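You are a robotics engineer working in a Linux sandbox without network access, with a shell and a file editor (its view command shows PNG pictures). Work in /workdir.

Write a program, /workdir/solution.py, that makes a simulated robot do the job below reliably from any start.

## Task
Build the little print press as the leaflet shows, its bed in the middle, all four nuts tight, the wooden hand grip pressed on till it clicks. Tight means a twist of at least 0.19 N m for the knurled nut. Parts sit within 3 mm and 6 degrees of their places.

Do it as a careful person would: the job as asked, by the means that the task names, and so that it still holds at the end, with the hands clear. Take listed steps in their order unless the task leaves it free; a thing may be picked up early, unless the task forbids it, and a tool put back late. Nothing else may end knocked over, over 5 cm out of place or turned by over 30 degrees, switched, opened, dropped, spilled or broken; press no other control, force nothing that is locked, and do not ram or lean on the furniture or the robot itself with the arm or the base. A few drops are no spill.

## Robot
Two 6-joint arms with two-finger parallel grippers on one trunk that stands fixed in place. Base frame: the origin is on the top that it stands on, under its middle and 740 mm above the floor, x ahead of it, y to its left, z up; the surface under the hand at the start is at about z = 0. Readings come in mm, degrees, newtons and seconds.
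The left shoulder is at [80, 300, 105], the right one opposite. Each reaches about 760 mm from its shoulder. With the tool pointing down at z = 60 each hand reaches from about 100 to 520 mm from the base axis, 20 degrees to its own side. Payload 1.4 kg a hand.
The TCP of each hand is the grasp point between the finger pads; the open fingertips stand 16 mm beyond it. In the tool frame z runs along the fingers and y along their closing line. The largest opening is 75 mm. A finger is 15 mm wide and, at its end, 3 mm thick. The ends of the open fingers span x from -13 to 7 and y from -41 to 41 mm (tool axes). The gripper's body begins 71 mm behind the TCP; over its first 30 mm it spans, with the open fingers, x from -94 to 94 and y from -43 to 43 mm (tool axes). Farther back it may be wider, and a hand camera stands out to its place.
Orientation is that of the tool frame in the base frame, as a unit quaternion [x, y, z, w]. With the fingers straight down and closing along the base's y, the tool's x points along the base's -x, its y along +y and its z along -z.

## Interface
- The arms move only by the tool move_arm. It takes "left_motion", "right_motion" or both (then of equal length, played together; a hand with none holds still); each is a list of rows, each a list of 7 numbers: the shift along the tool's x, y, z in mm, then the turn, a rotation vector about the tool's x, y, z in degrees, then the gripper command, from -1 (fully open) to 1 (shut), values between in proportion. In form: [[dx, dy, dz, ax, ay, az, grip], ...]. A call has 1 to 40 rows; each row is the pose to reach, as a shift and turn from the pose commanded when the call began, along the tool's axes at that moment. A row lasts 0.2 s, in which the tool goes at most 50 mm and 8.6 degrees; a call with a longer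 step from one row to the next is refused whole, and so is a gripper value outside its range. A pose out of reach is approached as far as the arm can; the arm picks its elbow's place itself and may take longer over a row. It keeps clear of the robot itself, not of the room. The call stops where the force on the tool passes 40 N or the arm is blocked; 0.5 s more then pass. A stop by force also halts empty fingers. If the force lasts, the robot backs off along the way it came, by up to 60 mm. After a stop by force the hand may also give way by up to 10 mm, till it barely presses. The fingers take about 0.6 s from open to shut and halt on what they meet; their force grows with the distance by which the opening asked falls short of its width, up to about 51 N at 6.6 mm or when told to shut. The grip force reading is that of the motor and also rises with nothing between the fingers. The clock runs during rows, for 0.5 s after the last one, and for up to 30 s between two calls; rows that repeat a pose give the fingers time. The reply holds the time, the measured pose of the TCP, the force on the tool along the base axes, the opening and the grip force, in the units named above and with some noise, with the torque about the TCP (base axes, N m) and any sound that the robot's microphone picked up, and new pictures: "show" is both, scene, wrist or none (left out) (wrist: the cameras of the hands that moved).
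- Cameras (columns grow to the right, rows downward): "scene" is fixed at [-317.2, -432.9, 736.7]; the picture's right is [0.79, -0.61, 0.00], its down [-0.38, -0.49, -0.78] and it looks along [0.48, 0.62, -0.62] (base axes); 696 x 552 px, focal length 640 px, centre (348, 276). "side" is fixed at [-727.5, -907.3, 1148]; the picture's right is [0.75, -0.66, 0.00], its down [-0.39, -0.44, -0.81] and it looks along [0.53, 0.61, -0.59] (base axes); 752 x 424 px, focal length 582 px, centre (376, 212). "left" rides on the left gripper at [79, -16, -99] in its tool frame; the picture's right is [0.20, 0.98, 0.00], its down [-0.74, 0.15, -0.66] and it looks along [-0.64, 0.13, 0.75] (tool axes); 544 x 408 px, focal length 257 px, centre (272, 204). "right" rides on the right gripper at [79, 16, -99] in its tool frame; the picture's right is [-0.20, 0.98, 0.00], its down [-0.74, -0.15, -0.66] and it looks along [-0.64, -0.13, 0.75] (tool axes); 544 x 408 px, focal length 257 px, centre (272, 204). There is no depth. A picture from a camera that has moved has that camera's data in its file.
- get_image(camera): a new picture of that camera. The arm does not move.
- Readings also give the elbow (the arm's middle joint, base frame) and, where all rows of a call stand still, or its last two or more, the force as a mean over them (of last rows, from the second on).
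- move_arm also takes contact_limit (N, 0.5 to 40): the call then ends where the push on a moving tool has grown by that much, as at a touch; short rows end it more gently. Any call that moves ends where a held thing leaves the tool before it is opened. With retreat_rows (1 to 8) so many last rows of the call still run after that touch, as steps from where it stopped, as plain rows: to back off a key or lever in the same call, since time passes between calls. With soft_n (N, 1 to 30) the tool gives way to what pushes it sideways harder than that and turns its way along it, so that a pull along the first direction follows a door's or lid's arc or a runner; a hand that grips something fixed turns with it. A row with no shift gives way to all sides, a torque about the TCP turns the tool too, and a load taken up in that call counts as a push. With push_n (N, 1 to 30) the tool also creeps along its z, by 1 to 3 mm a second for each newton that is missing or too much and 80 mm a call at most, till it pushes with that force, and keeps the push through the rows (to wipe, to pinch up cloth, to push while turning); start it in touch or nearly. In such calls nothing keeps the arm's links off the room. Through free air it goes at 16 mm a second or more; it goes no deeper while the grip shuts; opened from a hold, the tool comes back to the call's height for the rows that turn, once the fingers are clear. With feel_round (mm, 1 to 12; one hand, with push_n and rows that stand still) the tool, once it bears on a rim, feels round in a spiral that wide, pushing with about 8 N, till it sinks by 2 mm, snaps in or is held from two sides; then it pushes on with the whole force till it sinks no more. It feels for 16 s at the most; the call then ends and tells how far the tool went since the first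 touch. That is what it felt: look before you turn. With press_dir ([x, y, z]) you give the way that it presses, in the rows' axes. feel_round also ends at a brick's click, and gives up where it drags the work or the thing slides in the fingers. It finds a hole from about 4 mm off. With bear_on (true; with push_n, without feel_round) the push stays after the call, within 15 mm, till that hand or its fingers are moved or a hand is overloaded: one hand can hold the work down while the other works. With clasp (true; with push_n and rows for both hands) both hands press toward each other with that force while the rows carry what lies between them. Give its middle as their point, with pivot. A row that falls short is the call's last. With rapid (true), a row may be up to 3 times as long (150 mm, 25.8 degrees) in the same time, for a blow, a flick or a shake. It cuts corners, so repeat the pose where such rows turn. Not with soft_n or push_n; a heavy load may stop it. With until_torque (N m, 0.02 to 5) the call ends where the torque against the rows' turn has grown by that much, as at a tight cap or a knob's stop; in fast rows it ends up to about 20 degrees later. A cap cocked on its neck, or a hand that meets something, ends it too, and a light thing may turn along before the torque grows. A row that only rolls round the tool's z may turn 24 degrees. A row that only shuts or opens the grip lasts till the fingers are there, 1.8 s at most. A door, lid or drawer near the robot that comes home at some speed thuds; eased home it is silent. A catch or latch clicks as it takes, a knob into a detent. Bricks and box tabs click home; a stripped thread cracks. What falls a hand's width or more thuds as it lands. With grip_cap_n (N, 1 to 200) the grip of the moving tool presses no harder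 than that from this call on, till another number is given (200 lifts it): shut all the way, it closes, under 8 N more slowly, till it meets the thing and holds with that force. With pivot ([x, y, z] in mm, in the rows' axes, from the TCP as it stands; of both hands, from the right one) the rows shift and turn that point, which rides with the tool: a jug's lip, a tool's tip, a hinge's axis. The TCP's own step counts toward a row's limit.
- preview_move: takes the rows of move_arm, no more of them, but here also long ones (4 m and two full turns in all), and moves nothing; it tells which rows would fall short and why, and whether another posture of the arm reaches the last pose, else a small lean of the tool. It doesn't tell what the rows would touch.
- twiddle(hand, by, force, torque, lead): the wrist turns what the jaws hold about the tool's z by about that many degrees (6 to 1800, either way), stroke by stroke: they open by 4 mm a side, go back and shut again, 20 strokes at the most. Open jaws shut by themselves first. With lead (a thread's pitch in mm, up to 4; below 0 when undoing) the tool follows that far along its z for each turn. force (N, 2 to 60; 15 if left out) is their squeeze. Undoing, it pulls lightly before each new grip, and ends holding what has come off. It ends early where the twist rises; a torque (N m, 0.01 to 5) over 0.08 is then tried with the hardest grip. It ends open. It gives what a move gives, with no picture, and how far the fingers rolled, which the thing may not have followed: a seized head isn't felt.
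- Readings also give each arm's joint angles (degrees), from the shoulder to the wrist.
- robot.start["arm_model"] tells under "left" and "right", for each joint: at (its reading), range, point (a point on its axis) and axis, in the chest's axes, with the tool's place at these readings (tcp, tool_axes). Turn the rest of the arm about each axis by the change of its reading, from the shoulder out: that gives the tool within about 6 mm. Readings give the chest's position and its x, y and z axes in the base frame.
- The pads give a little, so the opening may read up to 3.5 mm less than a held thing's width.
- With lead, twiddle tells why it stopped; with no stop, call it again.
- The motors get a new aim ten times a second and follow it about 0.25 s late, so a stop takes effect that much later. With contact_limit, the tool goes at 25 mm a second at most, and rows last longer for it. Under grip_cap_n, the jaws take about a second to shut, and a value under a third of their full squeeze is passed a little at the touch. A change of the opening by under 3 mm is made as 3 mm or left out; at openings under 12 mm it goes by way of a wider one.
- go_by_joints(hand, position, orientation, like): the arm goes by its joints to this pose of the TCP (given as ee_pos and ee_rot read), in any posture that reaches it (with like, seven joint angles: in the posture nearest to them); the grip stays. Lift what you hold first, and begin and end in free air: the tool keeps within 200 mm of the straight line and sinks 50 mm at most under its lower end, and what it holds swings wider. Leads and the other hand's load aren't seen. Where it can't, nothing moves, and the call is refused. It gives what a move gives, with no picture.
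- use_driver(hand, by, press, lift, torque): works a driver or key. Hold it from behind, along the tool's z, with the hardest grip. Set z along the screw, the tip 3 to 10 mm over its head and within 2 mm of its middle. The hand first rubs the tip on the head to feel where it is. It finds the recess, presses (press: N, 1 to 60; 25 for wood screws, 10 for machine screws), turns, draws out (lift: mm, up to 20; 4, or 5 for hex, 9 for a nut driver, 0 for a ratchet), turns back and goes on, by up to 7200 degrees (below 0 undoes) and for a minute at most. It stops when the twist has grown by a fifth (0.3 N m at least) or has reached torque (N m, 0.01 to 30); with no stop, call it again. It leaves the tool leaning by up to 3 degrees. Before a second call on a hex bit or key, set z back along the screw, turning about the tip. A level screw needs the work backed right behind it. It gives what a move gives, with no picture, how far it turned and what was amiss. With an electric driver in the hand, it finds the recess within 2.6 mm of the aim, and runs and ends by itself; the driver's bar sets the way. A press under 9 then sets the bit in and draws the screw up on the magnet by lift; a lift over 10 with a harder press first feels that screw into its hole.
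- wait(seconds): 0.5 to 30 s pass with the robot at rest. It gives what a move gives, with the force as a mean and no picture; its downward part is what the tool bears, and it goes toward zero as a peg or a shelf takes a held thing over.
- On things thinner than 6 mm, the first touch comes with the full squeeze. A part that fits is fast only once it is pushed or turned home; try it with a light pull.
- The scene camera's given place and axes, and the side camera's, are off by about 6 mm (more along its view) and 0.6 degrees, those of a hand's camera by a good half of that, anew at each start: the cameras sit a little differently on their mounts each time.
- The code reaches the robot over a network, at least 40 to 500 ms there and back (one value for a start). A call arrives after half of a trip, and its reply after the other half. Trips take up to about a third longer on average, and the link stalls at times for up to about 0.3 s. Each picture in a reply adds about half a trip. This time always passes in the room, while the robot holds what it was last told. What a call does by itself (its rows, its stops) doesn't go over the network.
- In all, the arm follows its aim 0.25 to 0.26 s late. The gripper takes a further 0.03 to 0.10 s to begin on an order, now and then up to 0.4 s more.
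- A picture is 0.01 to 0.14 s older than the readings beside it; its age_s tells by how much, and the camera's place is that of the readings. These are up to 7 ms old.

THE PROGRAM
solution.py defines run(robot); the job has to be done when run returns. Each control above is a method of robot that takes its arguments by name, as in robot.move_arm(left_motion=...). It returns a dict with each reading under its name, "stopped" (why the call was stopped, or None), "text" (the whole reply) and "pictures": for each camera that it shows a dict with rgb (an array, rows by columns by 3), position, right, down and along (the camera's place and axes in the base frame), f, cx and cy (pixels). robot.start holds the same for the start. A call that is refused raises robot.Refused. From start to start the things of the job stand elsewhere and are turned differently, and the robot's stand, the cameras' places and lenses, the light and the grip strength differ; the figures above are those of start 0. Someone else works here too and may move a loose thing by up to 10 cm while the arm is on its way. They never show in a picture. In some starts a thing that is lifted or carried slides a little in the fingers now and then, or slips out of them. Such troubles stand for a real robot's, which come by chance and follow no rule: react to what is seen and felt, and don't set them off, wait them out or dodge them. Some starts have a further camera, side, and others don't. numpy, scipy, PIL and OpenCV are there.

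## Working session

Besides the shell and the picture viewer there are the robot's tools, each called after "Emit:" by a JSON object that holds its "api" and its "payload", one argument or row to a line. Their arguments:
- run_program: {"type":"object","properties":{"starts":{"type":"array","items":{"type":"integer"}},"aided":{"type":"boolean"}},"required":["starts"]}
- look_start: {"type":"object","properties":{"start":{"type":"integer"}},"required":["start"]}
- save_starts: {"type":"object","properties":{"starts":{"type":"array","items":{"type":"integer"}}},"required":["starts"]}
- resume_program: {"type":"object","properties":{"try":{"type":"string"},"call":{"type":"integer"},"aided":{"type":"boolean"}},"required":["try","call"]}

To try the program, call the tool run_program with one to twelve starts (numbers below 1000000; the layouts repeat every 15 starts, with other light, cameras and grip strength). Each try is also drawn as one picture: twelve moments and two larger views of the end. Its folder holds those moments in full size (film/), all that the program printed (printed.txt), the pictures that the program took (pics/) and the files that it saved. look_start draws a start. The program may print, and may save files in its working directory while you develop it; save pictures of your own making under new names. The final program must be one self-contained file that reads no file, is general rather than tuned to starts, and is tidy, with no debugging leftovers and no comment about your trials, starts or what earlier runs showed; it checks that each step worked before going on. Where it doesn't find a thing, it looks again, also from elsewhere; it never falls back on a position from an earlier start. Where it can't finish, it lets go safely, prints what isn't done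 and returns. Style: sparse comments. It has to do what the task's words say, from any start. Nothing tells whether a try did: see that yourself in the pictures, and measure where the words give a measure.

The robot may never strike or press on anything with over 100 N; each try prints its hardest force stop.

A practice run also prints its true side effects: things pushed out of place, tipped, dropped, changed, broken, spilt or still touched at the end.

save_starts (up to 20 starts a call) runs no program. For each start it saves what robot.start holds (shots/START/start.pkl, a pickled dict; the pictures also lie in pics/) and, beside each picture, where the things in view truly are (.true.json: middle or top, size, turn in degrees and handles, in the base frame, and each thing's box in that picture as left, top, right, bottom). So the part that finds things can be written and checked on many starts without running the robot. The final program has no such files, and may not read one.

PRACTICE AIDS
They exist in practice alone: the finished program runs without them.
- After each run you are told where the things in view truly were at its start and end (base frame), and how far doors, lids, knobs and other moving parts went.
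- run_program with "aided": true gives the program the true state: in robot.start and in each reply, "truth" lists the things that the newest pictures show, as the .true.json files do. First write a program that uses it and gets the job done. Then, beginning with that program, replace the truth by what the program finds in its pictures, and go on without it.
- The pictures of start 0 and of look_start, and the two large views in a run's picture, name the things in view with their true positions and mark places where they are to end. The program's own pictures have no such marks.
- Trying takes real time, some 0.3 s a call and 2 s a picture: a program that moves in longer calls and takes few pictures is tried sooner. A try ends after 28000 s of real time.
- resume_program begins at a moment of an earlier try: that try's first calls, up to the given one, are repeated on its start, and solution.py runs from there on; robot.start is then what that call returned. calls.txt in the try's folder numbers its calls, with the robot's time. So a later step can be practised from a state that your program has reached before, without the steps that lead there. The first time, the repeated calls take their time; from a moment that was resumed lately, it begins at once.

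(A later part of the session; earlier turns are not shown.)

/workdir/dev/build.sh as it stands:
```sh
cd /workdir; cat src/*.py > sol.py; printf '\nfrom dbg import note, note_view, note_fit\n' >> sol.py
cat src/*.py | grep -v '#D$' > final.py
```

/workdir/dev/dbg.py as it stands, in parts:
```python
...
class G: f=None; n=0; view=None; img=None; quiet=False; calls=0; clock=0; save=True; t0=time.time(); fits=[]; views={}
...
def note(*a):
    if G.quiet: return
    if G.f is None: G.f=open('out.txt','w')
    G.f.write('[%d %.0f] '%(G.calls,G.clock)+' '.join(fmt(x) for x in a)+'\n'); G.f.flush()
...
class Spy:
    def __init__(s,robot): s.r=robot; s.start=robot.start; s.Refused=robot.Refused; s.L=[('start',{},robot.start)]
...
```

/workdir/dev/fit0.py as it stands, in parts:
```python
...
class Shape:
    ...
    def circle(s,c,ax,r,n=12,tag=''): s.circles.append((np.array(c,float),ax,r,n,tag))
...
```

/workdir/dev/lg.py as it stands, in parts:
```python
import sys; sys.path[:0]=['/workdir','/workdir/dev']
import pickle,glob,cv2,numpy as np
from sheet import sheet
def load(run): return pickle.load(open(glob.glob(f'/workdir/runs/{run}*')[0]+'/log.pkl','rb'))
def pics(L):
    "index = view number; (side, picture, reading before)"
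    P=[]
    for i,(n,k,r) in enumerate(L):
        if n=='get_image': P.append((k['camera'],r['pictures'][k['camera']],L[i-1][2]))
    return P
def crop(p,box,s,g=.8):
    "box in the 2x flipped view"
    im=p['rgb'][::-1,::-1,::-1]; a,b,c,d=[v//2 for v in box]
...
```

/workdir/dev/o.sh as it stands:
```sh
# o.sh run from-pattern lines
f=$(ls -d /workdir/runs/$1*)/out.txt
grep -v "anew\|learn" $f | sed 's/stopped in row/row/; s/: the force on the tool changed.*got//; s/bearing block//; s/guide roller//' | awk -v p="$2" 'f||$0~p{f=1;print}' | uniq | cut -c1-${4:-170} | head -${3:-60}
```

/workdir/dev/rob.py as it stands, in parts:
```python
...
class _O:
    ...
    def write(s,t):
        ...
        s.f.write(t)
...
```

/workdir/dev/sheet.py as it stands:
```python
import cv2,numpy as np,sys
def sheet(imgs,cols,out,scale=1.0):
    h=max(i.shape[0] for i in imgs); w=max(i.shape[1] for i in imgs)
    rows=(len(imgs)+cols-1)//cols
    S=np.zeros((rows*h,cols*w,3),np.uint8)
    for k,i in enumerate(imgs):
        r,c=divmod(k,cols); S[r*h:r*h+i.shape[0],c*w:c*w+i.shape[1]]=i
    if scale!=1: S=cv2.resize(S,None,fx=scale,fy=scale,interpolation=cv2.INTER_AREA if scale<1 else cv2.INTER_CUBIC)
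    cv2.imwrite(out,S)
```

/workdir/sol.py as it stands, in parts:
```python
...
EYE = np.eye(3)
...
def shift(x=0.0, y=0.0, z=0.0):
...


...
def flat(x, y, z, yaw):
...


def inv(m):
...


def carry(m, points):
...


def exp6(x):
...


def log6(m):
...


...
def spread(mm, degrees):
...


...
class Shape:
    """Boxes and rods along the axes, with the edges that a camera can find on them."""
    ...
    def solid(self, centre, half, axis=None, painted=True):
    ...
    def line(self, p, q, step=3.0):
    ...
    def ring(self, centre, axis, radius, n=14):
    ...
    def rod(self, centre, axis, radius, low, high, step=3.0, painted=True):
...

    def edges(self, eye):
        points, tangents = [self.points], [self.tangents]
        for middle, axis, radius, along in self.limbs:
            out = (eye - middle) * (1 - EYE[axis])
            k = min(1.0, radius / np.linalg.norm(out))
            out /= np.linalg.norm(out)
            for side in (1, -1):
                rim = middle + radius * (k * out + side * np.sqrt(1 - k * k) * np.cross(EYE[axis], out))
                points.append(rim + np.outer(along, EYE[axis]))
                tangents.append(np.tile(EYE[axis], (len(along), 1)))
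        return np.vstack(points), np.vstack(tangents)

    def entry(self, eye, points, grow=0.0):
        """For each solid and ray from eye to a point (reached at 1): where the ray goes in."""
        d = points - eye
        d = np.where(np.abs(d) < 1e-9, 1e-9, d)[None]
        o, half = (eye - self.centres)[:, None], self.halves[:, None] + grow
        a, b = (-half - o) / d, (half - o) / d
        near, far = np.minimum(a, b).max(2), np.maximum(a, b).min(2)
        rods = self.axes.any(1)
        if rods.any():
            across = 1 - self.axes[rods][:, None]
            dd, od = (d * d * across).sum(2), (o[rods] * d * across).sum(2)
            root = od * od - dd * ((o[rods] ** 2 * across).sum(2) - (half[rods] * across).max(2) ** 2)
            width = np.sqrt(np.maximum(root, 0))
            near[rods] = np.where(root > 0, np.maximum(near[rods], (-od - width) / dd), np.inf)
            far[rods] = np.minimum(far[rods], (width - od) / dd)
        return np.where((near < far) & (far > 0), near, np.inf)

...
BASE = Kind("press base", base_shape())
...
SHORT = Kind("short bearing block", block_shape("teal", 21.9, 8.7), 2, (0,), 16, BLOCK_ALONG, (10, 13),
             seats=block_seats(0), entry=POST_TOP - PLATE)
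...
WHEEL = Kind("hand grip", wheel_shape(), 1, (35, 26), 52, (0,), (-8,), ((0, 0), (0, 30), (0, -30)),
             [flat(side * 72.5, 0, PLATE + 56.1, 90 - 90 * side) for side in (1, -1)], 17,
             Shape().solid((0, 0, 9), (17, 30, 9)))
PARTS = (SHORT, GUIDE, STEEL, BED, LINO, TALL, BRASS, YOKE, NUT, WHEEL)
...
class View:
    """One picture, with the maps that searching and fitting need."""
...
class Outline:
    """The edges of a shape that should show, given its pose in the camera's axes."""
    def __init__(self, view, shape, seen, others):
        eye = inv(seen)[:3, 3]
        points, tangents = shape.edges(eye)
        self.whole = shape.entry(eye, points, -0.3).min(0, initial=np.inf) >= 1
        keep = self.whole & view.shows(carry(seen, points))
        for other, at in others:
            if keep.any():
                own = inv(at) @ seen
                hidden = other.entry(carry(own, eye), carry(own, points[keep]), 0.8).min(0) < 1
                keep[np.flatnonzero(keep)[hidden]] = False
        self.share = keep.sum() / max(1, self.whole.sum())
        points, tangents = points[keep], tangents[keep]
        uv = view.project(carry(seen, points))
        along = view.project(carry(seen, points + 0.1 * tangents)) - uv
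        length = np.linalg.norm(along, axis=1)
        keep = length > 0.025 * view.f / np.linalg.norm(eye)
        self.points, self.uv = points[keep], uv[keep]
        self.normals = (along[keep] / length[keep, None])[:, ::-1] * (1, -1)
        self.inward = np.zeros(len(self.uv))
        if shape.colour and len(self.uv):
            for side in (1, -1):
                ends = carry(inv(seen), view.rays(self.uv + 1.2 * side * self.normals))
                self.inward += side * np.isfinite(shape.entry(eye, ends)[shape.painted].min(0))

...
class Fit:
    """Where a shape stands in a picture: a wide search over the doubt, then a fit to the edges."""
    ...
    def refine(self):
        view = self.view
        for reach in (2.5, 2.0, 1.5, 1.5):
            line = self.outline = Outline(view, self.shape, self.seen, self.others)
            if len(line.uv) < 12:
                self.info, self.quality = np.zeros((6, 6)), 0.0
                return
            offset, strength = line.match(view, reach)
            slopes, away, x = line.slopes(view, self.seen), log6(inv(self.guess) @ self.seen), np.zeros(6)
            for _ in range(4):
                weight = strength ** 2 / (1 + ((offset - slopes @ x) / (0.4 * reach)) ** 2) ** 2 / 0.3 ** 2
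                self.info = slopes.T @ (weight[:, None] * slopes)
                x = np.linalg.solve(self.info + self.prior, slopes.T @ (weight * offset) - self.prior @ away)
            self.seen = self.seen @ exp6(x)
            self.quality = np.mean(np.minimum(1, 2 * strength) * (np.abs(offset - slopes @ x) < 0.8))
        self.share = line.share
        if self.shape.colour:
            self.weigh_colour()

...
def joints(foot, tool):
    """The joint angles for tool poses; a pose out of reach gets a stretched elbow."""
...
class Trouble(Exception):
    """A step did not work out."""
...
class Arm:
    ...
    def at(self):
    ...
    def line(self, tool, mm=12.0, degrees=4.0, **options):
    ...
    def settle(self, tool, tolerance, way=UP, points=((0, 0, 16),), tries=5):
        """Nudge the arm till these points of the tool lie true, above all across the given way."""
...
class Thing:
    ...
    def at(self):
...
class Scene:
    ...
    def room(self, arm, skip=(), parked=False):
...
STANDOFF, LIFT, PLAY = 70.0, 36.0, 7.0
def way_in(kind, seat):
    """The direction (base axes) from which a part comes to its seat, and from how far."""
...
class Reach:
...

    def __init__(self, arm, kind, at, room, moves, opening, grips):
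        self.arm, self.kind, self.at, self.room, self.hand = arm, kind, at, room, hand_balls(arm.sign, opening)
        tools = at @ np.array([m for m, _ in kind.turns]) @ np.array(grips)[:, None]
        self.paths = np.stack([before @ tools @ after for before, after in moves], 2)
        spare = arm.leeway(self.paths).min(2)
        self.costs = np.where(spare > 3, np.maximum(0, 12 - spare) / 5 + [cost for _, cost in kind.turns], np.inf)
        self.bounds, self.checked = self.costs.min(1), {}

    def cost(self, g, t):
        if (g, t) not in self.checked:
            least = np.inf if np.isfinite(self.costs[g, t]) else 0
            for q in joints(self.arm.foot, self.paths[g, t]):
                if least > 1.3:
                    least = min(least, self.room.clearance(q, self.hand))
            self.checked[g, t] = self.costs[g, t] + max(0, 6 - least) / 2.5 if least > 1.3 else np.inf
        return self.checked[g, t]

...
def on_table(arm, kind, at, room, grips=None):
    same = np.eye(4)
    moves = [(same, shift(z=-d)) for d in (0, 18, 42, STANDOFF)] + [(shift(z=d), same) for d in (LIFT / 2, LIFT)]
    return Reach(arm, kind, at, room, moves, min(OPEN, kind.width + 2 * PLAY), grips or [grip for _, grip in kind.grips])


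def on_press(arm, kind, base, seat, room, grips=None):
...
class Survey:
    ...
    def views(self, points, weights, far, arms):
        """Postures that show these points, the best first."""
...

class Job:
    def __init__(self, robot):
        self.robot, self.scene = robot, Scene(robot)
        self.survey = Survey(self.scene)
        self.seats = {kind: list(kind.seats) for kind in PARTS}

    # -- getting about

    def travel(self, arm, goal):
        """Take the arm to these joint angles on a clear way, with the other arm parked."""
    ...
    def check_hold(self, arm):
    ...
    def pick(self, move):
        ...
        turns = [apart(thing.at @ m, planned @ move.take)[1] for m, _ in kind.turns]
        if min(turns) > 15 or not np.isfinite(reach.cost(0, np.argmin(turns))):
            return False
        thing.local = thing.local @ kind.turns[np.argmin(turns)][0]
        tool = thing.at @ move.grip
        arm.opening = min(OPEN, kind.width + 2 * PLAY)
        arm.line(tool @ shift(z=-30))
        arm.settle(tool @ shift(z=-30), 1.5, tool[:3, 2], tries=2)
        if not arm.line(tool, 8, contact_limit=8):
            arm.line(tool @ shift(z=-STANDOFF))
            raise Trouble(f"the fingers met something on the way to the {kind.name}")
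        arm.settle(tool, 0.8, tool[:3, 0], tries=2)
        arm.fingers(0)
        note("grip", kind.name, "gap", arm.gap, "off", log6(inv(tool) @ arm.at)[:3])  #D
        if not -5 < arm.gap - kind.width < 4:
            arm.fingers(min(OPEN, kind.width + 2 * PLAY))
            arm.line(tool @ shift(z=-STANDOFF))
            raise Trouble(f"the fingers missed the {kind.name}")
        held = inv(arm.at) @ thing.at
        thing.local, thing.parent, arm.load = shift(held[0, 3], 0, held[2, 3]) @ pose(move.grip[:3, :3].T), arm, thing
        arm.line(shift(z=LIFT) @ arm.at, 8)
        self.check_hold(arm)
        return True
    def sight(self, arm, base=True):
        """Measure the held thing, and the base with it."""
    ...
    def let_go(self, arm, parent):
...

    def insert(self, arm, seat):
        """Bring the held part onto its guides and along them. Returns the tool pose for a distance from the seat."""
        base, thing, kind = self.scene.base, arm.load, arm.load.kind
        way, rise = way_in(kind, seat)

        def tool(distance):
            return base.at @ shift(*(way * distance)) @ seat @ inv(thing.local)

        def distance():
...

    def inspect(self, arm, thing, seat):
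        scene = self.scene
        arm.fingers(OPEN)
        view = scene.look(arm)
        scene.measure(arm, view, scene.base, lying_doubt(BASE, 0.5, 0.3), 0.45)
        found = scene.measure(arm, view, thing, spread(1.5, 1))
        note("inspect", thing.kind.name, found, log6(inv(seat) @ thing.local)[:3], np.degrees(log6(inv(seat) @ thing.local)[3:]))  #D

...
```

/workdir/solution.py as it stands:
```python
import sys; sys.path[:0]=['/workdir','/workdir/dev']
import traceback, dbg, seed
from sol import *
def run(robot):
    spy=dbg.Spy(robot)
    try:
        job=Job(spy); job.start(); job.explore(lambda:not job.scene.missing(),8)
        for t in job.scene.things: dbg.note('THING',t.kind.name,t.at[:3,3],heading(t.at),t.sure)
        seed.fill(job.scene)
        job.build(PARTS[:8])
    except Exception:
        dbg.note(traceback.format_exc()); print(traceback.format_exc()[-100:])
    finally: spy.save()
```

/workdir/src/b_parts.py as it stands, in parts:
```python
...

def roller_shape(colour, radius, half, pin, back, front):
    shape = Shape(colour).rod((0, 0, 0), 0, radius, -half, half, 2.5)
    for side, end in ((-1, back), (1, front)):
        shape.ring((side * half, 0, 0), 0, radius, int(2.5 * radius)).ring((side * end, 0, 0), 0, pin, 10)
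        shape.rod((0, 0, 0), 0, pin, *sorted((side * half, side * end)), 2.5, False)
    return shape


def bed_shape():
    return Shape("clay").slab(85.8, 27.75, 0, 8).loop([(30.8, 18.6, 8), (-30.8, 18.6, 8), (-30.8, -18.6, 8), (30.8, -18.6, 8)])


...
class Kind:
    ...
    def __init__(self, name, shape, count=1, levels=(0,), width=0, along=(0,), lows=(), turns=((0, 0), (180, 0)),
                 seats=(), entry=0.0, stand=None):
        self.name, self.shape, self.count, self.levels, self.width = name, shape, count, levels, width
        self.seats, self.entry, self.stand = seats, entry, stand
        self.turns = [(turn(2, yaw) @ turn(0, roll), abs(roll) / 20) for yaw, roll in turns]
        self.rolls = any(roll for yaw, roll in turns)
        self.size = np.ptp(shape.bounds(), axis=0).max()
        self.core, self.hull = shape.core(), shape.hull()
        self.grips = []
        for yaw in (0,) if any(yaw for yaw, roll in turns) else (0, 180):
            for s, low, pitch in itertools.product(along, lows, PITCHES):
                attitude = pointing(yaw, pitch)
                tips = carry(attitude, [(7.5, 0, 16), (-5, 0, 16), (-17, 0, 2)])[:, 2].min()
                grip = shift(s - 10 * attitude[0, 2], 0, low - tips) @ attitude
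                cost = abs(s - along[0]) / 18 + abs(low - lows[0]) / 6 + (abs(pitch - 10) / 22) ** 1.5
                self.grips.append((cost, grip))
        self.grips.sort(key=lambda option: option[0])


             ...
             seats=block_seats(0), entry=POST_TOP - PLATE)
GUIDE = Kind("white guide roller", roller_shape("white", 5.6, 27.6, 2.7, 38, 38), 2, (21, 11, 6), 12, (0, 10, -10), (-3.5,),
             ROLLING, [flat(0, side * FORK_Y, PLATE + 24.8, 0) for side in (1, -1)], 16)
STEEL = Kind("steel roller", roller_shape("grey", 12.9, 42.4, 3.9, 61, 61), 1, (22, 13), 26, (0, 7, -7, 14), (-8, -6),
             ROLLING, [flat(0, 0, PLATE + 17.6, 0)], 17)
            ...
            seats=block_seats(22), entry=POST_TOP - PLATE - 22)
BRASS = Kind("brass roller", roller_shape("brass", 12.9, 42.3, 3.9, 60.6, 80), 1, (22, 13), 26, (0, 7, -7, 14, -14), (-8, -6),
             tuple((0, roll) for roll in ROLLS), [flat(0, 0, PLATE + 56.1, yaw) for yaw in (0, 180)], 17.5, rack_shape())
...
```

View /workdir/v/a.png

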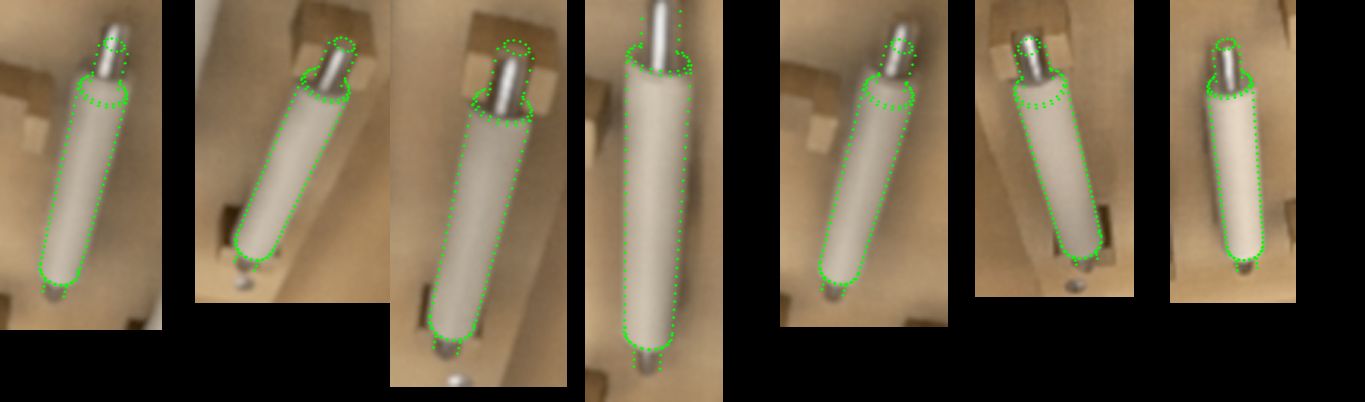

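```bash
cd /workdir; cat > dev/ed.py <<'E'
def sub(f,a,b,n=1):
    f='/workdir/src/'+{p[0]:p for p in __import__('os').listdir('/workdir/src')}[f] if len(f)==1 else f
    s=open(f).read(); assert s.count(a)>=1,(f,a); assert n==0 or s.count(a)==1,('many',f,a); open(f,'w').write(s.replace(a,b))
def cut(f,a,b,new):
    "replace from the start of a up to (not including) b; b None = end"
    f='/workdir/src/'+{p[0]:p for p in __import__('os').listdir('/workdir/src')}[f]
    s=open(f).read(); i=s.index(a); j=len(s) if b is None else s.index(b,i+1); open(f,'w').write(s[:i]+new+s[j:])
E
python - <<'E'
import sys; sys.path.insert(0,'dev')
from ed import *
cut('a','    def edges(self, eye):','    def entry(','''    def edges(self, eye):
        """Points on the edges, their directions, and the way out from the rod for those on a rod's side."""
        points, tangents, outs = [self.points], [self.tangents], [0 * self.points]
        for middle, axis, radius, along in self.limbs:
            out = (eye - middle) * (1 - EYE[axis])
            k = min(1.0, radius / np.linalg.norm(out))
            out /= np.linalg.norm(out)
            for side in (1, -1):
                rim = k * out + side * np.sqrt(1 - k * k) * np.cross(EYE[axis], out)
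                points.append(middle + radius * rim + np.outer(along, EYE[axis]))
                tangents.append(np.tile(EYE[axis], (len(along), 1)))
                outs.append(np.tile(rim, (len(along), 1)))
        return np.vstack(points), np.vstack(tangents), np.vstack(outs)

''')
sub('c','points, tangents = shape.edges(eye)','points, tangents, outs = shape.edges(eye)')
sub('c','points, tangents = points[keep], tangents[keep]','points, tangents, outs = points[keep], tangents[keep], outs[keep]')
sub('c','self.points, self.uv = points[keep], uv[keep]','self.points, self.uv, self.outs = points[keep], uv[keep], outs[keep]')
sub('c','''            slopes, away, x = line.slopes(view, self.seen), log6(inv(self.guess) @ self.seen), np.zeros(6)
            for _ in range(4):
                weight = strength ** 2 / (1 + ((offset - slopes @ x) / (0.4 * reach)) ** 2) ** 2 / 0.3 ** 2
                self.info = slopes.T @ (weight[:, None] * slopes)
                x = np.linalg.solve(self.info + self.prior, slopes.T @ (weight * offset) - self.prior @ away)
            self.seen = self.seen @ exp6(x)
''','''            slopes, x = line.slopes(view, self.seen), np.zeros(7)
            # Shading makes rods look thinner or thicker: that is the seventh unknown.
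            slopes = np.c_[slopes, (slopes[:, :3] * line.outs).sum(1)]
            pull = np.r_[self.prior @ log6(inv(self.guess) @ self.seen), 0]
            for _ in range(4):
                weight = strength ** 2 / (1 + ((offset - slopes @ x) / (0.4 * reach)) ** 2) ** 2 / 0.3 ** 2
                info = slopes.T @ (weight[:, None] * slopes) + np.diag([0] * 6 + [3.0])
                x = np.linalg.solve(info + np.pad(self.prior, (0, 1)), slopes.T @ (weight * offset) - pull)
            self.info = info[:6, :6] - np.outer(info[:6, 6], info[:6, 6]) / info[6, 6]
            self.seen = self.seen @ exp6(x[:6])
''')
cut('b','def roller_shape','def bed_shape','''def roller_shape(colour, radius, face, half, pin, back, front):
    shape = Shape(colour).rod((0, 0, 0), 0, radius, 1 - half, half - 1, 5).solid((0, 0, 0), (half, face, face), 0)
    for side, end in ((-1, back), (1, front)):
        shape.ring((side * half, 0, 0), 0, face, int(14 + 2 * radius)).ring((side * end, 0, 0), 0, pin - 0.7, 8)
        shape.rod((0, 0, 0), 0, pin, *sorted((side * half, side * end)), 3, False)
    return shape


''')
sub('b','"white", 5.6, 27.6, 2.7, 38, 38','"white", 5.6, 4.9, 28.1, 3.0, 38, 38')
sub('b','"grey", 12.9, 42.4, 3.9, 61, 61','"grey", 12.9, 12.2, 43, 3.9, 61, 61')
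sub('b','"brass", 12.9, 42.3, 3.9, 60.6, 80','"brass", 12.9, 12.2, 43, 3.9, 61, 80')
sub('g','def __init__(self, arm, kind, at, room, moves, opening, grips):','def __init__(self, arm, kind, at, room, moves, opening, grips):\n        self.margin, grips = (0.3, grips) if grips else (1.3, [grip for _, grip in kind.grips])')
sub('g','np.where(spare > 3,','np.where(spare > 2.3 * self.margin,')
sub('g','if least > 1.3:','if least > self.margin:')
sub('g','if least > 1.3 else','if least > self.margin else')
sub('g','grips or [grip for _, grip in kind.grips])','grips)',0)
sub('h','''        if not arm.line(tool, 8, contact_limit=8):
            arm.line(tool @ shift(z=-STANDOFF))
            raise Trouble(f"the fingers met something on the way to the {kind.name}")
''','''        if not arm.line(tool, 8, contact_limit=8):
            short = -(inv(tool) @ arm.at)[2, 3]
            if short > 7:
                arm.line(tool @ shift(z=-STANDOFF))
                raise Trouble(f"the fingers met something on the way to the {kind.name}")
            tool = tool @ shift(z=-short - 1.5)
''')
cut('h','    def insert(self, arm, seat):','    def inspect(','''    def offset(self, thing, seat):
        """How far a part's ends are from their places at most, as last seen."""
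        ends = [(side * thing.kind.span, 0, 0) for side in (1, -1)]
        return np.abs(carry(inv(self.scene.base.at @ seat) @ thing.at, ends) - ends).max(0)

    def insert(self, arm, seat, goal=0.0):
        """Bring the held part onto its guides and along them, till it is that far from its seat."""
        base, thing, kind = self.scene.base, arm.load, arm.load.kind
        way, rise = way_in(kind, seat)

        def tool(distance, nudge=(0, 0, 0)):
            return base.at @ shift(*(way * distance)) @ seat @ shift(*nudge) @ inv(thing.local)

        def distance():
            return (inv(base.at) @ thing.at - seat)[:3, 3] @ way

        self.travel(arm, joints(arm.foot, tool(rise)))
        self.sight(arm)
        if not np.isfinite(on_press(arm, kind, base, seat, self.scene.room(arm), [inv(thing.local)]).cost(0, 0)):
            note("grip no longer fits", thing.local[:3, 3])  #D
        if rise > kind.entry + 25:
            arm.settle(tool(rise), 2, tries=2)
        for attempt, (u, v) in enumerate(NUDGES):
            nudge = (0, u, v) if kind is WHEEL else (u, v, 0)
            arm.line(tool(kind.entry + 5), 8)
            self.sight(arm)
            ends = carry(thing.local, [(side * kind.span, 0, 0) for side in (1, -1)])
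            miss = arm.settle(tool(kind.entry + 2.5, nudge), 0.65, base.at[:3, :3] @ way, ends)
            first = max(goal - 1.5, kind.entry - 7)
            arm.line(tool(first, nudge), 2, contact_limit=5, free=False)
            note("peck", kind.name, "miss", miss, "dist", distance(), "aim", first, arm.force)  #D
            self.check_hold(arm)
            if distance() < first + 3:
                for _ in range(3):
                    if distance() > goal + 8:
                        arm.line(tool(goal + 5), 5, contact_limit=8, free=False)
                if goal - 0.5 < distance() < goal + 8:
                    arm.line(tool(goal - 1.5), 2, contact_limit=4, free=False)
                self.sight(arm)
                note("down", kind.name, distance(), self.offset(thing, seat), arm.force)  #D
                if self.offset(thing, shift(*(way * goal)) @ seat).max() < 2.5:
                    return
        raise Trouble(f"the {kind.name} does not go onto its guides")

    def seat(self, arm, seat):
        scene, kind = self.scene, arm.load.kind
        self.insert(arm, seat)
        thing = self.let_go(arm, scene.base)
        thing.local = seat
        arm.line(shift(z=way_in(kind, seat)[1]) @ arm.at, 10)
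        self.inspect(arm, thing, seat)

''')
sub('h','class Job:','NUDGES = ((0, 0), (0, 0), (1, 0), (-1, 0), (0, 1), (0, -1), (0, 0), (1.8, 0), (-1.8, 0), (0, 1.8), (0, -1.8), (0, 0))\n\n\nclass Job:')
sub('b','        self.core, self.hull','        self.span = min(self.size / 2, 45) if self.size > 55 else 0\n        self.core, self.hull')
E
sh dev/build.sh; sed -i 's/job.explore(lambda:not job.scene.missing(),8)/pass/' solution.py
```

```text
(no output)
```

Emit:
{"api": "run_program", "payload": {
  "starts": [3,4]
}}

```text
start 3: the program ran to its end; ended at 294 s after 188 calls; force stops 0; side effects: pp short1 is still touched; picture: runs/013_start3/film.png
truly, at the start (base frame, mm): press base middle [330.0, 34.0, 55.0], turned -3.0 degrees; short bearing block middle [178.0, 31.0, 11.0], turned -22.0 degrees; short bearing block middle [465.0, 311.0, 11.0], turned -144.0 degrees; tall bearing block middle [272.0, 474.0, 19.0], turned 133.0 degrees; tall bearing block middle [455.0, 40.0, 19.0], turned -180.0 degrees; yoke middle [172.0, 271.0, 10.0], turned 127.0 degrees; yoke middle [169.0, 438.0, 10.0], turned 156.0 degrees; plain steel roller middle [225.0, -215.0, 22.0], turned 90.0 degrees; brass drive roller middle [285.0, -225.0, 22.0], turned 90.0 degrees; white guide roller middle [361.0, -203.0, 11.0], turned 42.0 degrees; white guide roller middle [390.0, -215.0, 21.0], turned 90.0 degrees; press bed middle [370.0, 310.0, 17.0], turned 0.0 degrees; lino block middle [143.0, 128.0, 4.0], turned 167.0 degrees; knurled nut middle [443.0, -386.0, 8.0], turned 100.0 degrees; knurled nut middle [387.0, -328.0, 8.0], turned -69.0 degrees; knurled nut middle [168.0, -147.0, 8.0], turned 129.0 degrees
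truly, at the end (base frame, mm): press base middle [330.0, 34.0, 55.0], turned -3.0 degrees; short bearing block middle [277.0, 38.0, 25.0], turned -3.0 degrees; short bearing block middle [381.0, 31.0, 120.0], turned 174.0 degrees; tall bearing block middle [272.0, 474.0, 19.0], turned 133.0 degrees; tall bearing block middle [455.0, 40.0, 19.0], turned -180.0 degrees; yoke middle [172.0, 271.0, 10.0], turned 127.0 degrees; yoke middle [169.0, 438.0, 10.0], turned 156.0 degrees; plain steel roller middle [225.0, -215.0, 22.0], turned 90.0 degrees; brass drive roller middle [285.0, -225.0, 22.0], turned 90.0 degrees; white guide roller middle [361.0, -203.0, 11.0], turned 42.0 degrees; white guide roller middle [390.0, -215.0, 21.0], turned 90.0 degrees; press bed middle [370.0, 310.0, 17.0], turned 0.0 degrees; lino block middle [143.0, 128.0, 4.0], turned 167.0 degrees; knurled nut middle [443.0, -386.0, 8.0], turned 100.0 degrees; knurled nut middle [387.0, -328.0, 8.0], turned -69.0 degrees; knurled nut middle [168.0, -147.0, 8.0], turned 129.0 degrees
ame} does not go onto its guides")
sol.Trouble: the short bearing block does not go onto its guides

start 4: the simulator could not run this start; take another
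```

```bash
cd /workdir; for s in 3 4; do sh dev/o.sh 013_start$s "SEEDED" 400 | grep -v "measure\|view\|stop" | head -60; done
```

```text
[57 127] SEEDED nut [ 442.84 -390.5     0.  ]
[57 127] PLAN short  right cost 1.97 from [173.41  30.64  -0.02] to [278.02  33.02  14.35] grip [ 5.41  0.   27.4 ] 15.00 True
[63 143] grip short  gap 15.40 off [-1.1   0.52  0.29]
[73 156] peck short  miss 0.63 dist 86.59 aim 88.00 [ 0.7  0.6 -0.1]
[77 164] down short  0.03 [0.9  0.38 0.7 ] [-1.2 -2.2 -0.6]
[82 173] inspect short  True [ 0.67 -0.39  0.05] [-2.02  0.11 -0.28]
[86 182] PLAN short  left cost 2.58 from [464.94 302.93  -0.06] to [378.13  26.45  13.67] grip [-22.43   0.    27.08] 40.00 True
[95 196] grip short  gap 15.10 off [ 0.34 -0.33  0.91]
[104 210] peck short  miss 0.46 dist 95.09 aim 88.00 [-0.8  0.4 -0.9]
[108 214] peck short  miss 0.49 dist 94.30 aim 88.00 [-0.1 -0.6 -0.7]
[117 223] peck short  miss 1.17 dist 94.66 aim 88.00 [-0.1 -0.4  1.1]
[124 230] peck short  miss 0.64 dist 94.46 aim 88.00 [-0.7  0.6  1.1]
[131 237] peck short  miss 0.43 dist 93.79 aim 88.00 [0.5 0.5 1.5]
[137 244] peck short  miss 0.49 dist 94.67 aim 88.00 [ 0.6 -0.6  0.6]
[145 251] peck short  miss 0.49 dist 94.80 aim 88.00 [-0.5  0.5 -1.2]
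[154 260] peck short  miss 1.06 dist 95.00 aim 88.00 [-2.   0.6 -2.1]
[161 268] peck short  miss 0.51 dist 94.33 aim 88.00 [-1.  -0.1 -1.2]
[170 276] peck short  miss 1.19 dist 94.90 aim 88.00 [-1.1  0.5 -0.4]
[179 285] peck short  miss 1.20 dist 94.37 aim 88.00 [-1.3  0.9 -0.6]
[188 294] peck short  miss 0.59 dist 94.76 aim 88.00 [ 0.  -0.2  0.1]
[188 294] TROUBLE the short  does not go onto its guides
[188 294] Traceback (most recent call last):
  File "solution.py", line 10, in run
    job.build(PARTS[:8])
    ~~~~~~~~~^^^^^^^^^^^
  File "/workdir/sol.py", line 1501, in build
    self.fit_one(kind)
    ~~~~~~~~~~~~^^^^^^
  File "/workdir/sol.py", line 1491, in fit_one
    self.seat(arm, move.goal.seat @ move.put)
    ~~~~~~~~~^^^^^^^^^^^^^^^^^^^^^^^^^^^^^^^^
  File "/workdir/sol.py", line 1459, in seat
    self.insert(arm, seat)
    ~~~~~~~~~~~^^^^^^^^^^^
  File "/workdir/sol.py", line 1455, in insert
    raise Trouble(f"the {kind.name} does not go onto its guides")
sol.Trouble: the short  does not go onto its guides

[60 146] SEEDED nut [ 511.13 -272.76    0.  ]
[60 146] SEEDED lino block [254.13 262.24   0.  ]
[60 146] PLAN short  left cost 1.97 from [416.58 292.72  -0.05] to [311.02 166.2   14.31] grip [ 5.41  0.   27.4 ] 15.00 True
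[67 162] grip short  gap 15.20 off [-0.1   0.09  0.3 ]
[77 180] peck short  miss 0.18 dist 86.82 aim 88.00 [ 1.3 -0.3 -0.1]
[81 189] down short  0.66 [0.22 0.31 0.91] [ 0.5 -0.3  2. ]
[86 198] inspect short  True [ 0.24  0.27 -0.1 ] [ 0.88 -0.32 -0.17]
[86 198] PLAN short  right cost 3.43 from [176.21 216.39  -0.04] to [310.98  61.32  14.26] grip [-21.     0.    30.61] 30.00 True
[95 220] grip short  gap 14.80 off [-0.49  0.42  0.08]
[106 241] peck short  miss 0.52 dist 92.25 aim 88.00 [ 0.5  1.6 -0.1]
[112 249] peck short  miss 0.56 dist 88.39 aim 88.00 [ 0.8  1.9 -0.8]
[117 258] down short  9.98 [ 0.04  0.11 11.43] [ 0.3  0.7 -0.1]
[126 273] peck short  miss 0.67 dist 95.52 aim 88.00 [-0.3 -0.5 -0.6]
[135 285] peck short  miss 0.47 dist 88.46 aim 88.00 [ 0.2  1.7 -0.1]
[139 293] down short  2.37 [0.1  0.03 3.4 ] [-0.3  0.1 -0.1]
[145 305] peck short  miss 0.58 dist 87.61 aim 88.00 [-0.2  1.2 -0.2]
[149 314] down short  1.18 [0.86 0.7  1.95] [ 0.5  0.4 -0.3]
[154 323] inspect short  True [ 0.17 -0.61  0.47] [-0.66 -0.15  0.14]
[154 323] PLAN white  right cost 0.40 from [374.95 -55.75  20.61] to [244.19 111.77  39.04] grip [-3.75  0.   14.14] 22.00 True
[157 332] PLAN white  right cost 2.08 from [335.78 -82.19  11.68] to [247.34 108.85  38.72] grip [ 6.25  0.   14.14] 22.00 True
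[160 339] TROUBLE no way to take the white  to its place
[160 339] Traceback (most recent call last):
  File "solution.py", line 10, in run
    job.build(PARTS[:8])
    ~~~~~~~~~^^^^^^^^^^^
  File "/workdir/sol.py", line 1507, in build
    raise Trouble(f"the {kind.name} could not be fitted")
sol.Trouble: the white  could not be fitted
```

```bash
cd /workdir; ls -l --time-style=full-iso runs/013_start3 runs/013_start4 runs/012_start2| cut -c24-; ls -l --time-style=full-iso runs/013_start4/views | sed -n '2p;3p;20p;$p' | cut -c24-;  ls -l --time-style=full-iso runs/013_start3/views | sed -n '2p;3p;20p;$p'| cut -c24-; ls -l --time-style=full-iso runs/012_start2/views | sed -n '2p;3p;20p;$p'| cut -c24-; sh dev/o.sh 013_start4 "PLAN white" 30; sh dev/o.sh 013_start3 "PLAN short  left" 22
```

```text
t     14722 1970-01-01 00:00:00.000000000 +0000 calls.txt
t      4096 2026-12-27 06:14:54.984880121 +0000 film
t   1531304 1970-01-01 00:00:00.000000000 +0000 film.png
t 138645313 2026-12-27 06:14:29.924881246 +0000 log.pkl
t     79626 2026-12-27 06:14:29.704881256 +0000 out.txt
t     20480 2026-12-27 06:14:29.173079414 +0000 pics
t       101 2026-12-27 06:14:29.704881256 +0000 printed.txt
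t       508 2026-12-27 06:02:56.766332438 +0000 solution.py
t      4096 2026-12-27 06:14:29.712881256 +0000 views



t     3673 1970-01-01 00:00:00.000000000 +0000 calls.txt
t     4096 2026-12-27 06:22:50.672858758 +0000 film
t  1459315 1970-01-01 00:00:00.000000000 +0000 film.png
t  1054752 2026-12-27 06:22:35.824859425 +0000 fits.pkl
t 29089885 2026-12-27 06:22:35.820859425 +0000 log.pkl
t    27442 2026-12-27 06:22:35.772859427 +0000 out.txt
t     4096 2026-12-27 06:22:31.735025512 +0000 pics
t      101 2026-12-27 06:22:35.772859427 +0000 printed.txt
t      467 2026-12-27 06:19:46.576099770 +0000 solution.py
t     4096 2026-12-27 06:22:35.788859426 +0000 views



t   997782 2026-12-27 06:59:14.921875310 +0000 fits.pkl
t 27710171 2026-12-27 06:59:14.916760666 +0000 log.pkl
t    26319 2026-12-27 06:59:14.884760667 +0000 out.txt
t     4096 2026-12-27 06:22:49.233531331 +0000 pics
t      101 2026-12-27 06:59:14.884760667 +0000 printed.txt
t      467 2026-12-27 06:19:46.977939669 +0000 solution.py
t     4096 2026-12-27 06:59:14.892760667 +0000 views
t 163943 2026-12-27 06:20:01.784866343 +0000 001.jpg
t 117227 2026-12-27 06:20:05.160866191 +0000 002.jpg
t 155947 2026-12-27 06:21:21.172862777 +0000 019.jpg
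t 127145 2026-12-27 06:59:14.894319265 +0000 034.jpg
t 134491 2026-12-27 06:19:59.860866429 +0000 001.jpg
t 138004 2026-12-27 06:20:03.232866278 +0000 002.jpg
t 129795 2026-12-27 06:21:15.969212043 +0000 019.jpg
t 147322 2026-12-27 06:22:35.792859426 +0000 036.jpg
t 159213 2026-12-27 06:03:10.904911740 +0000 001.jpg
t 152346 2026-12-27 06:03:14.184911593 +0000 002.jpg
t 112114 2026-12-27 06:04:19.700908650 +0000 019.jpg
t 133665 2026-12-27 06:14:29.716881255 +0000 199.jpg
[154 323] PLAN white  right cost 0.40 from [374.95 -55.75  20.61] to [244.19 111.77  39.04] grip [-3.75  0.   14.14] 22.00 True
[157 332] view 33 right tcp [378.02 -86.74 101.89] gap 74.90 q [ 32.  18.  -2.  63.  22. -62.]
[157 332]    measure white  q 0.67 c 0.90 s 1.00 [374.5 -53.9  -2.8] yaw 96.3 far 218
[157 332]    measure press base q 0.86 c 0.49 s 0.69 [313.2 110.5   4.6] yaw 90.2 far 351
[157 332]    measure brass roller q 0.78 c 0.68 s 0.80 [292.5 -66.2  22.3] yaw -90.9 far 207
[157 332]    measure white  q 0.70 c 0.71 s 1.00 [334.3 -81.2  12.7] yaw 84.6 far 193
[157 332] PLAN white  right cost 2.08 from [335.78 -82.19  11.68] to [247.34 108.85  38.72] grip [ 6.25  0.   14.14] 22.00 True
[160 339] view 34 right tcp [ 332.81 -103.63   86.39] gap 74.90 q [ 33.   6.  17.  53.  19. -47.]
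[160 339]    measure white  q 0.59 c 0.90 s 1.00 [339.8 -62.7  -3.6] yaw 85.4 far 213
[160 339]    measure press base q 0.80 c 0.49 s 0.54 [312.9 109.1   4.8] yaw 90.0 far 352
[160 339]    measure brass roller q 0.76 c 0.80 s 0.93 [294.3 -68.   23.9] yaw -90.8 far 190
[160 339]    measure steel roller q 0.81 c 0.35 s 0.99 [233.6 -66.9  22.9] yaw 88.8 far 204
[160 339]    measure white  q 0.60 c 0.92 s 1.00 [384.5 -40.5  -2.2] yaw 96.7 far 240
[160 339] TROUBLE no way to take the white  to its place
[160 339] Traceback (most recent call last):
  File "solution.py", line 10, in run
    job.build(PARTS[:8])
    ~~~~~~~~~^^^^^^^^^^^
  File "/workdir/sol.py", line 1507, in build
    raise Trouble(f"the {kind.name} could not be fitted")
sol.Trouble: the white  could not be fitted

[86 182] PLAN short  left cost 2.58 from [464.94 302.93  -0.06] to [378.13  26.45  13.67] grip [-22.43   0.    27.08] 40.00 True
[89 188] view 23 left tcp [425.23 354.99  80.26] gap 75.10 q [ 20.  13.  13.  52. -38.  70.]
[89 188]    measure short  q 0.90 c 0.94 s 1.00 [468.5 305.3  -2.3] yaw 125.2 far 217
[95 196] grip short  gap 15.10 off [ 0.34 -0.33  0.91]
[99 204] view 24 left tcp [380.75  51.44 150.8 ] gap 15.10 q [-28.  17.  -8.  63. -34.  58.]
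[99 204]    measure press base q 0.93 c 0.91 s 0.47 [327.8  29.7   0.5] yaw -3.9 far 234
[99 204]    measure short  q 0.95 c 0.92 s 0.47 [379.6  27.9 124. ] yaw -91.5 far 155
[102 207] view 25 left tcp [381.43  49.78 141.26] gap 15.10 q [-28.  18.  -7.  62. -35.  60.]
[102 207]    measure press base q 0.94 c 0.93 s 0.48 [326.5  30.7   0.6] yaw -4.0 far 225
[102 207]    measure short  q 0.90 c 0.90 s 0.48 [379.2  25.6 115.1] yaw -92.9 far 155
[104 210]   stop left row 4 (left hand) [-0.8  0.4 -0.9] []
[104 210] peck short  miss 0.46 dist 95.09 aim 88.00 [-0.8  0.4 -0.9]
[107 212] view 26 left tcp [382.03  50.6  137.78] gap 15.10 q [-27.  18.  -6.  61. -36.  61.]
[107 212]    measure press base q 0.95 c 0.93 s 0.48 [326.7  30.1   0.7] yaw -3.8 far 223
[107 212]    measure short  q 0.87 c 0.90 s 0.48 [379.3  26.6 111.8] yaw -93.6 far 155
[108 214]   stop left row 6 (left hand) [-0.1 -0.6 -0.7] []
[108 214] peck short  miss 0.49 dist 94.30 aim 88.00 [-0.1 -0.6 -0.7]
[111 216] view 27 left tcp [382.77  50.71 139.66] gap 15.10 q [-27.  18.  -7.  62. -36.  62.]
[111 216]    measure press base q 0.92 c 0.95 s 0.47 [324.8  29.2   0.1] yaw -4.2 far 227
[111 216]    measure short  q 0.90 c 0.92 s 0.50 [381.2  27.5 114.1] yaw -93.7 far 155
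[117 223]   stop left row 4 (left hand) [-0.1 -0.4  1.1] []
[117 223] peck short  miss 1.17 dist 94.66 aim 88.00 [-0.1 -0.4  1.1]
```

```bash
cd /workdir; python - <<'E'
import sys,cv2; sys.path.insert(0,'dev')
from sheet import sheet
a=[cv2.imread(f'runs/{r}/views/{n:03d}.jpg')[y:y+400,x:x+440] for r,n,x,y in (('013_start3',25,330,300),('013_start3',35,330,300),('013_start4',33,330,330),('013_start4',34,330,330))]
sheet(a,2,'v/a.png',1.4)
E
```

```text
(no output)
```

View /workdir/v/a.png

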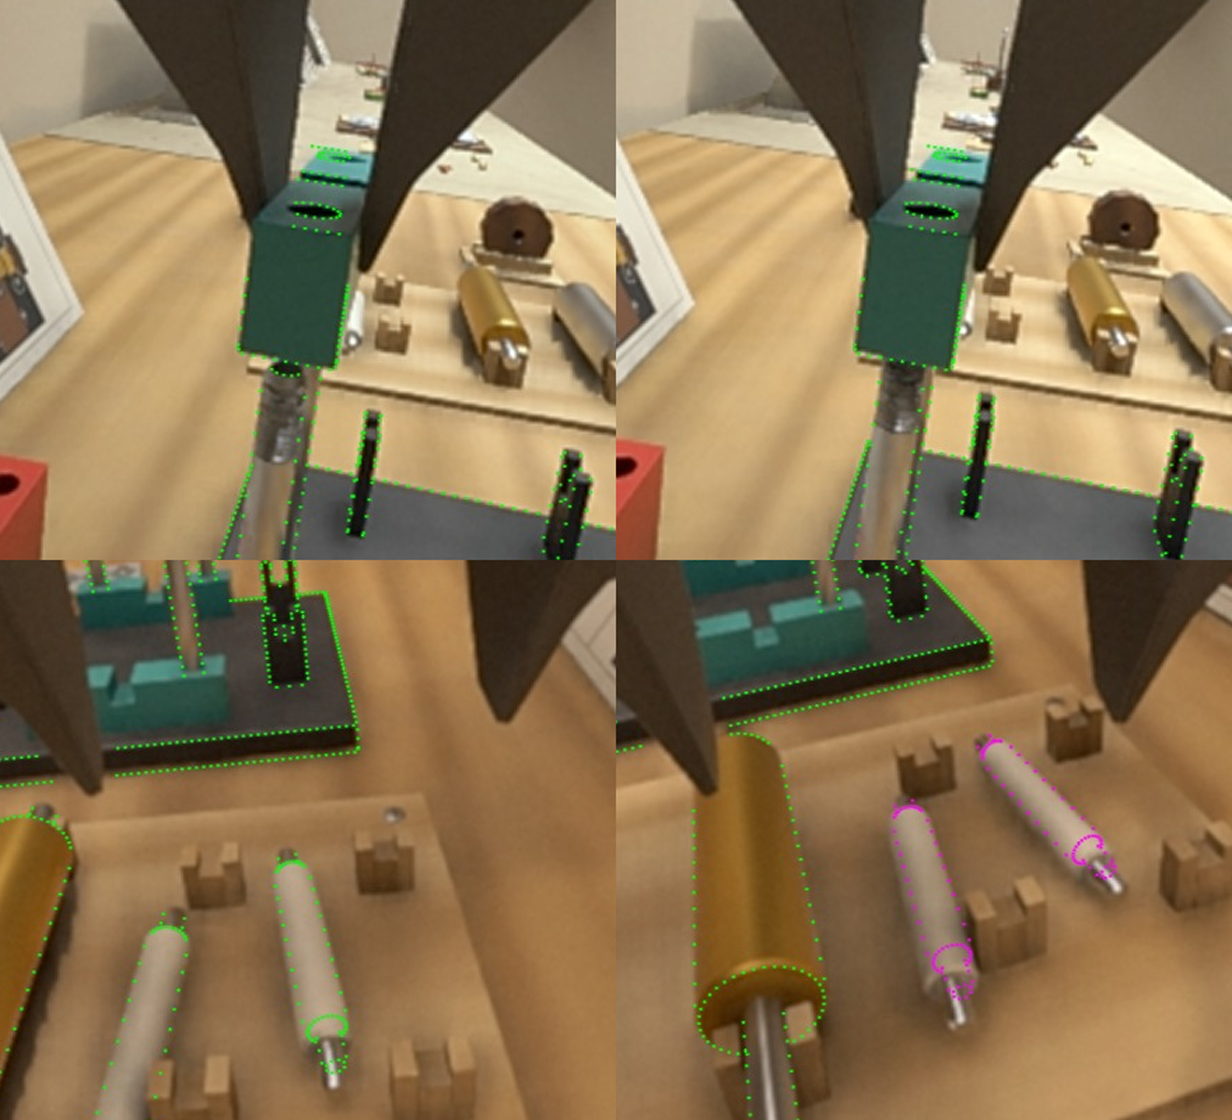

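```bash
cd /workdir; cat >> dev/lg.py <<'E'
from sol import *
import dbg; dbg.G.quiet=True
KIND={k.name:k for k in (BASE,)+PARTS}
class Run:
    def __init__(s,run):
        s.dir=glob.glob(f'/workdir/runs/{run}*')[0]; s.L=load(run); s.views,s.kept=pickle.load(open(s.dir+'/fits.pkl','rb'))
    def pic(s,n):
        d=s.views[n]; return s.L[d['call']][2]['pictures'][d['side']]
    def view(s,n):
        d=s.views[n]; v=View(s.pic(n)); v.camera=d['camera']; v.free=np.unpackbits(d['free'])[:v.free.size].reshape(v.free.shape); v.tool=d['tool']; return v
    def seen(s,n,kind): return [k[4] for k in s.kept if k[0]==n and k[2]==kind.name and k[1]=='measure']
def draw(f,s=3,gamma=.7,pad=12,box=None):
    v=f.view; uv=Outline(v,f.shape,f.seen,f.others).uv
    if len(uv)==0: uv=np.array([[100,100.]])
    if box is None: box=np.r_[np.maximum(uv.min(0)-pad,0),np.minimum(uv.max(0)+pad,v.rgb.shape[1::-1])].astype(int)
    im=(255*(v.rgb[box[1]:box[3],box[0]:box[2],::-1]/255.)**gamma).astype('u1'); im=cv2.resize(im,None,fx=s,fy=s,interpolation=cv2.INTER_CUBIC)
    for q in uv: cv2.circle(im,tuple(np.int32(np.round(((q+.5-box[:2])*s-.5)*16))),14,(0,0,255),-1,cv2.LINE_AA,4)
    return np.ascontiguousarray(im[::-1,::-1])
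E
cd dev; python - <<'E'
from lg import *
R=Run('013_start3'); ims=[]
for n in (24,25,30,35):
    v=R.view(n); s0=R.seen(n,SHORT)[0]; b0=R.seen(n,BASE)[0]
    for k in range(3):
        f=Fit(v,SHORT.shape,s0,spread((3,1,2),(1,4,2.5)))
        b=Fit(v,BASE.shape,b0,spread(2,1),[(SHORT.shape,f.seen)]); rel=inv(b.seen@flat(52,0,14,-90))@f.seen
        x=log6(inv(s0)@f.seen); y=log6(rel); print(n,'%.3f'%f.quality,x[:3],np.degrees(x[3:]),'| rel',y[:3],np.degrees(y[3:]),'sd',np.sqrt(np.diag(np.linalg.inv(f.info)))*[1,1,1,57,57,57])
    if n in(24,35): ims.append(draw(f,7)); ims.append(draw(b,7,box=np.array([250,20,340,140])))
sheet(ims,4,'/workdir/v/a.png',.6)
E
```

```text
24 0.945 [-0.01  0.13  0.  ] [0.07 0.   0.24] | rel [ -1.83   0.36 110.22] [0.01 1.42 2.67] sd [0.25 0.07 0.07 0.23 0.07 0.14]
24 0.934 [-0.03  0.13  0.  ] [0.05 0.01 0.24] | rel [ -1.86   0.36 110.22] [-0.01  1.43  2.67] sd [0.26 0.07 0.07 0.23 0.07 0.14]
24 0.945 [-0.03  0.13  0.  ] [0.06 0.01 0.23] | rel [ -1.84   0.36 110.22] [0.   1.43 2.66] sd [0.25 0.07 0.07 0.23 0.07 0.14]
25 0.916 [-0.03  0.05  0.  ] [-0.03  0.01  0.09] | rel [  0.69   0.11 101.14] [0.06 0.62 1.25] sd [0.26 0.08 0.07 0.24 0.07 0.14]
25 0.916 [-0.01  0.04  0.  ] [-0.02  0.    0.08] | rel [  0.71   0.11 101.14] [0.06 0.61 1.24] sd [0.26 0.08 0.07 0.24 0.07 0.14]
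25 0.916 [-0.04  0.05  0.01] [-0.03  0.    0.09] | rel [  0.69   0.11 101.14] [0.05 0.61 1.25] sd [0.26 0.08 0.07 0.24 0.07 0.14]
30 0.916 [-0.01 -0.01  0.  ] [ 0.01  0.   -0.02] | rel [-0.18  1.08 99.4 ] [ 0.02  0.07 -0.08] sd [0.27 0.08 0.07 0.23 0.07 0.14]
30 0.906 [-0.01 -0.02 -0.  ] [-0.02  0.01 -0.03] | rel [-0.18  1.08 99.4 ] [-0.01  0.07 -0.09] sd [0.27 0.08 0.07 0.23 0.07 0.14]
30 0.893 [-0.01 -0.01  0.  ] [-0.02  0.   -0.01] | rel [-0.18  1.09 99.4 ] [-0.01  0.07 -0.07] sd [0.27 0.08 0.07 0.23 0.07 0.14]
35 0.897 [ 0.03  0.   -0.01] [ 0.01 -0.   -0.01] | rel [-1.63 -0.37 98.04] [-0.18  0.98  0.4 ] sd [0.31 0.08 0.07 0.23 0.07 0.15]
35 0.895 [ 0.02 -0.    0.  ] [ 0.03 -0.01 -0.01] | rel [-1.83 -0.45 96.83] [-0.03  0.44  0.29] sd [0.31 0.08 0.07 0.23 0.07 0.15]
35 0.918 [ 0.02 -0.04  0.  ] [-0.   -0.01 -0.06] | rel [-1.82 -0.48 96.83] [-0.06  0.44  0.24] sd [0.31 0.09 0.07 0.23 0.07 0.16]
```

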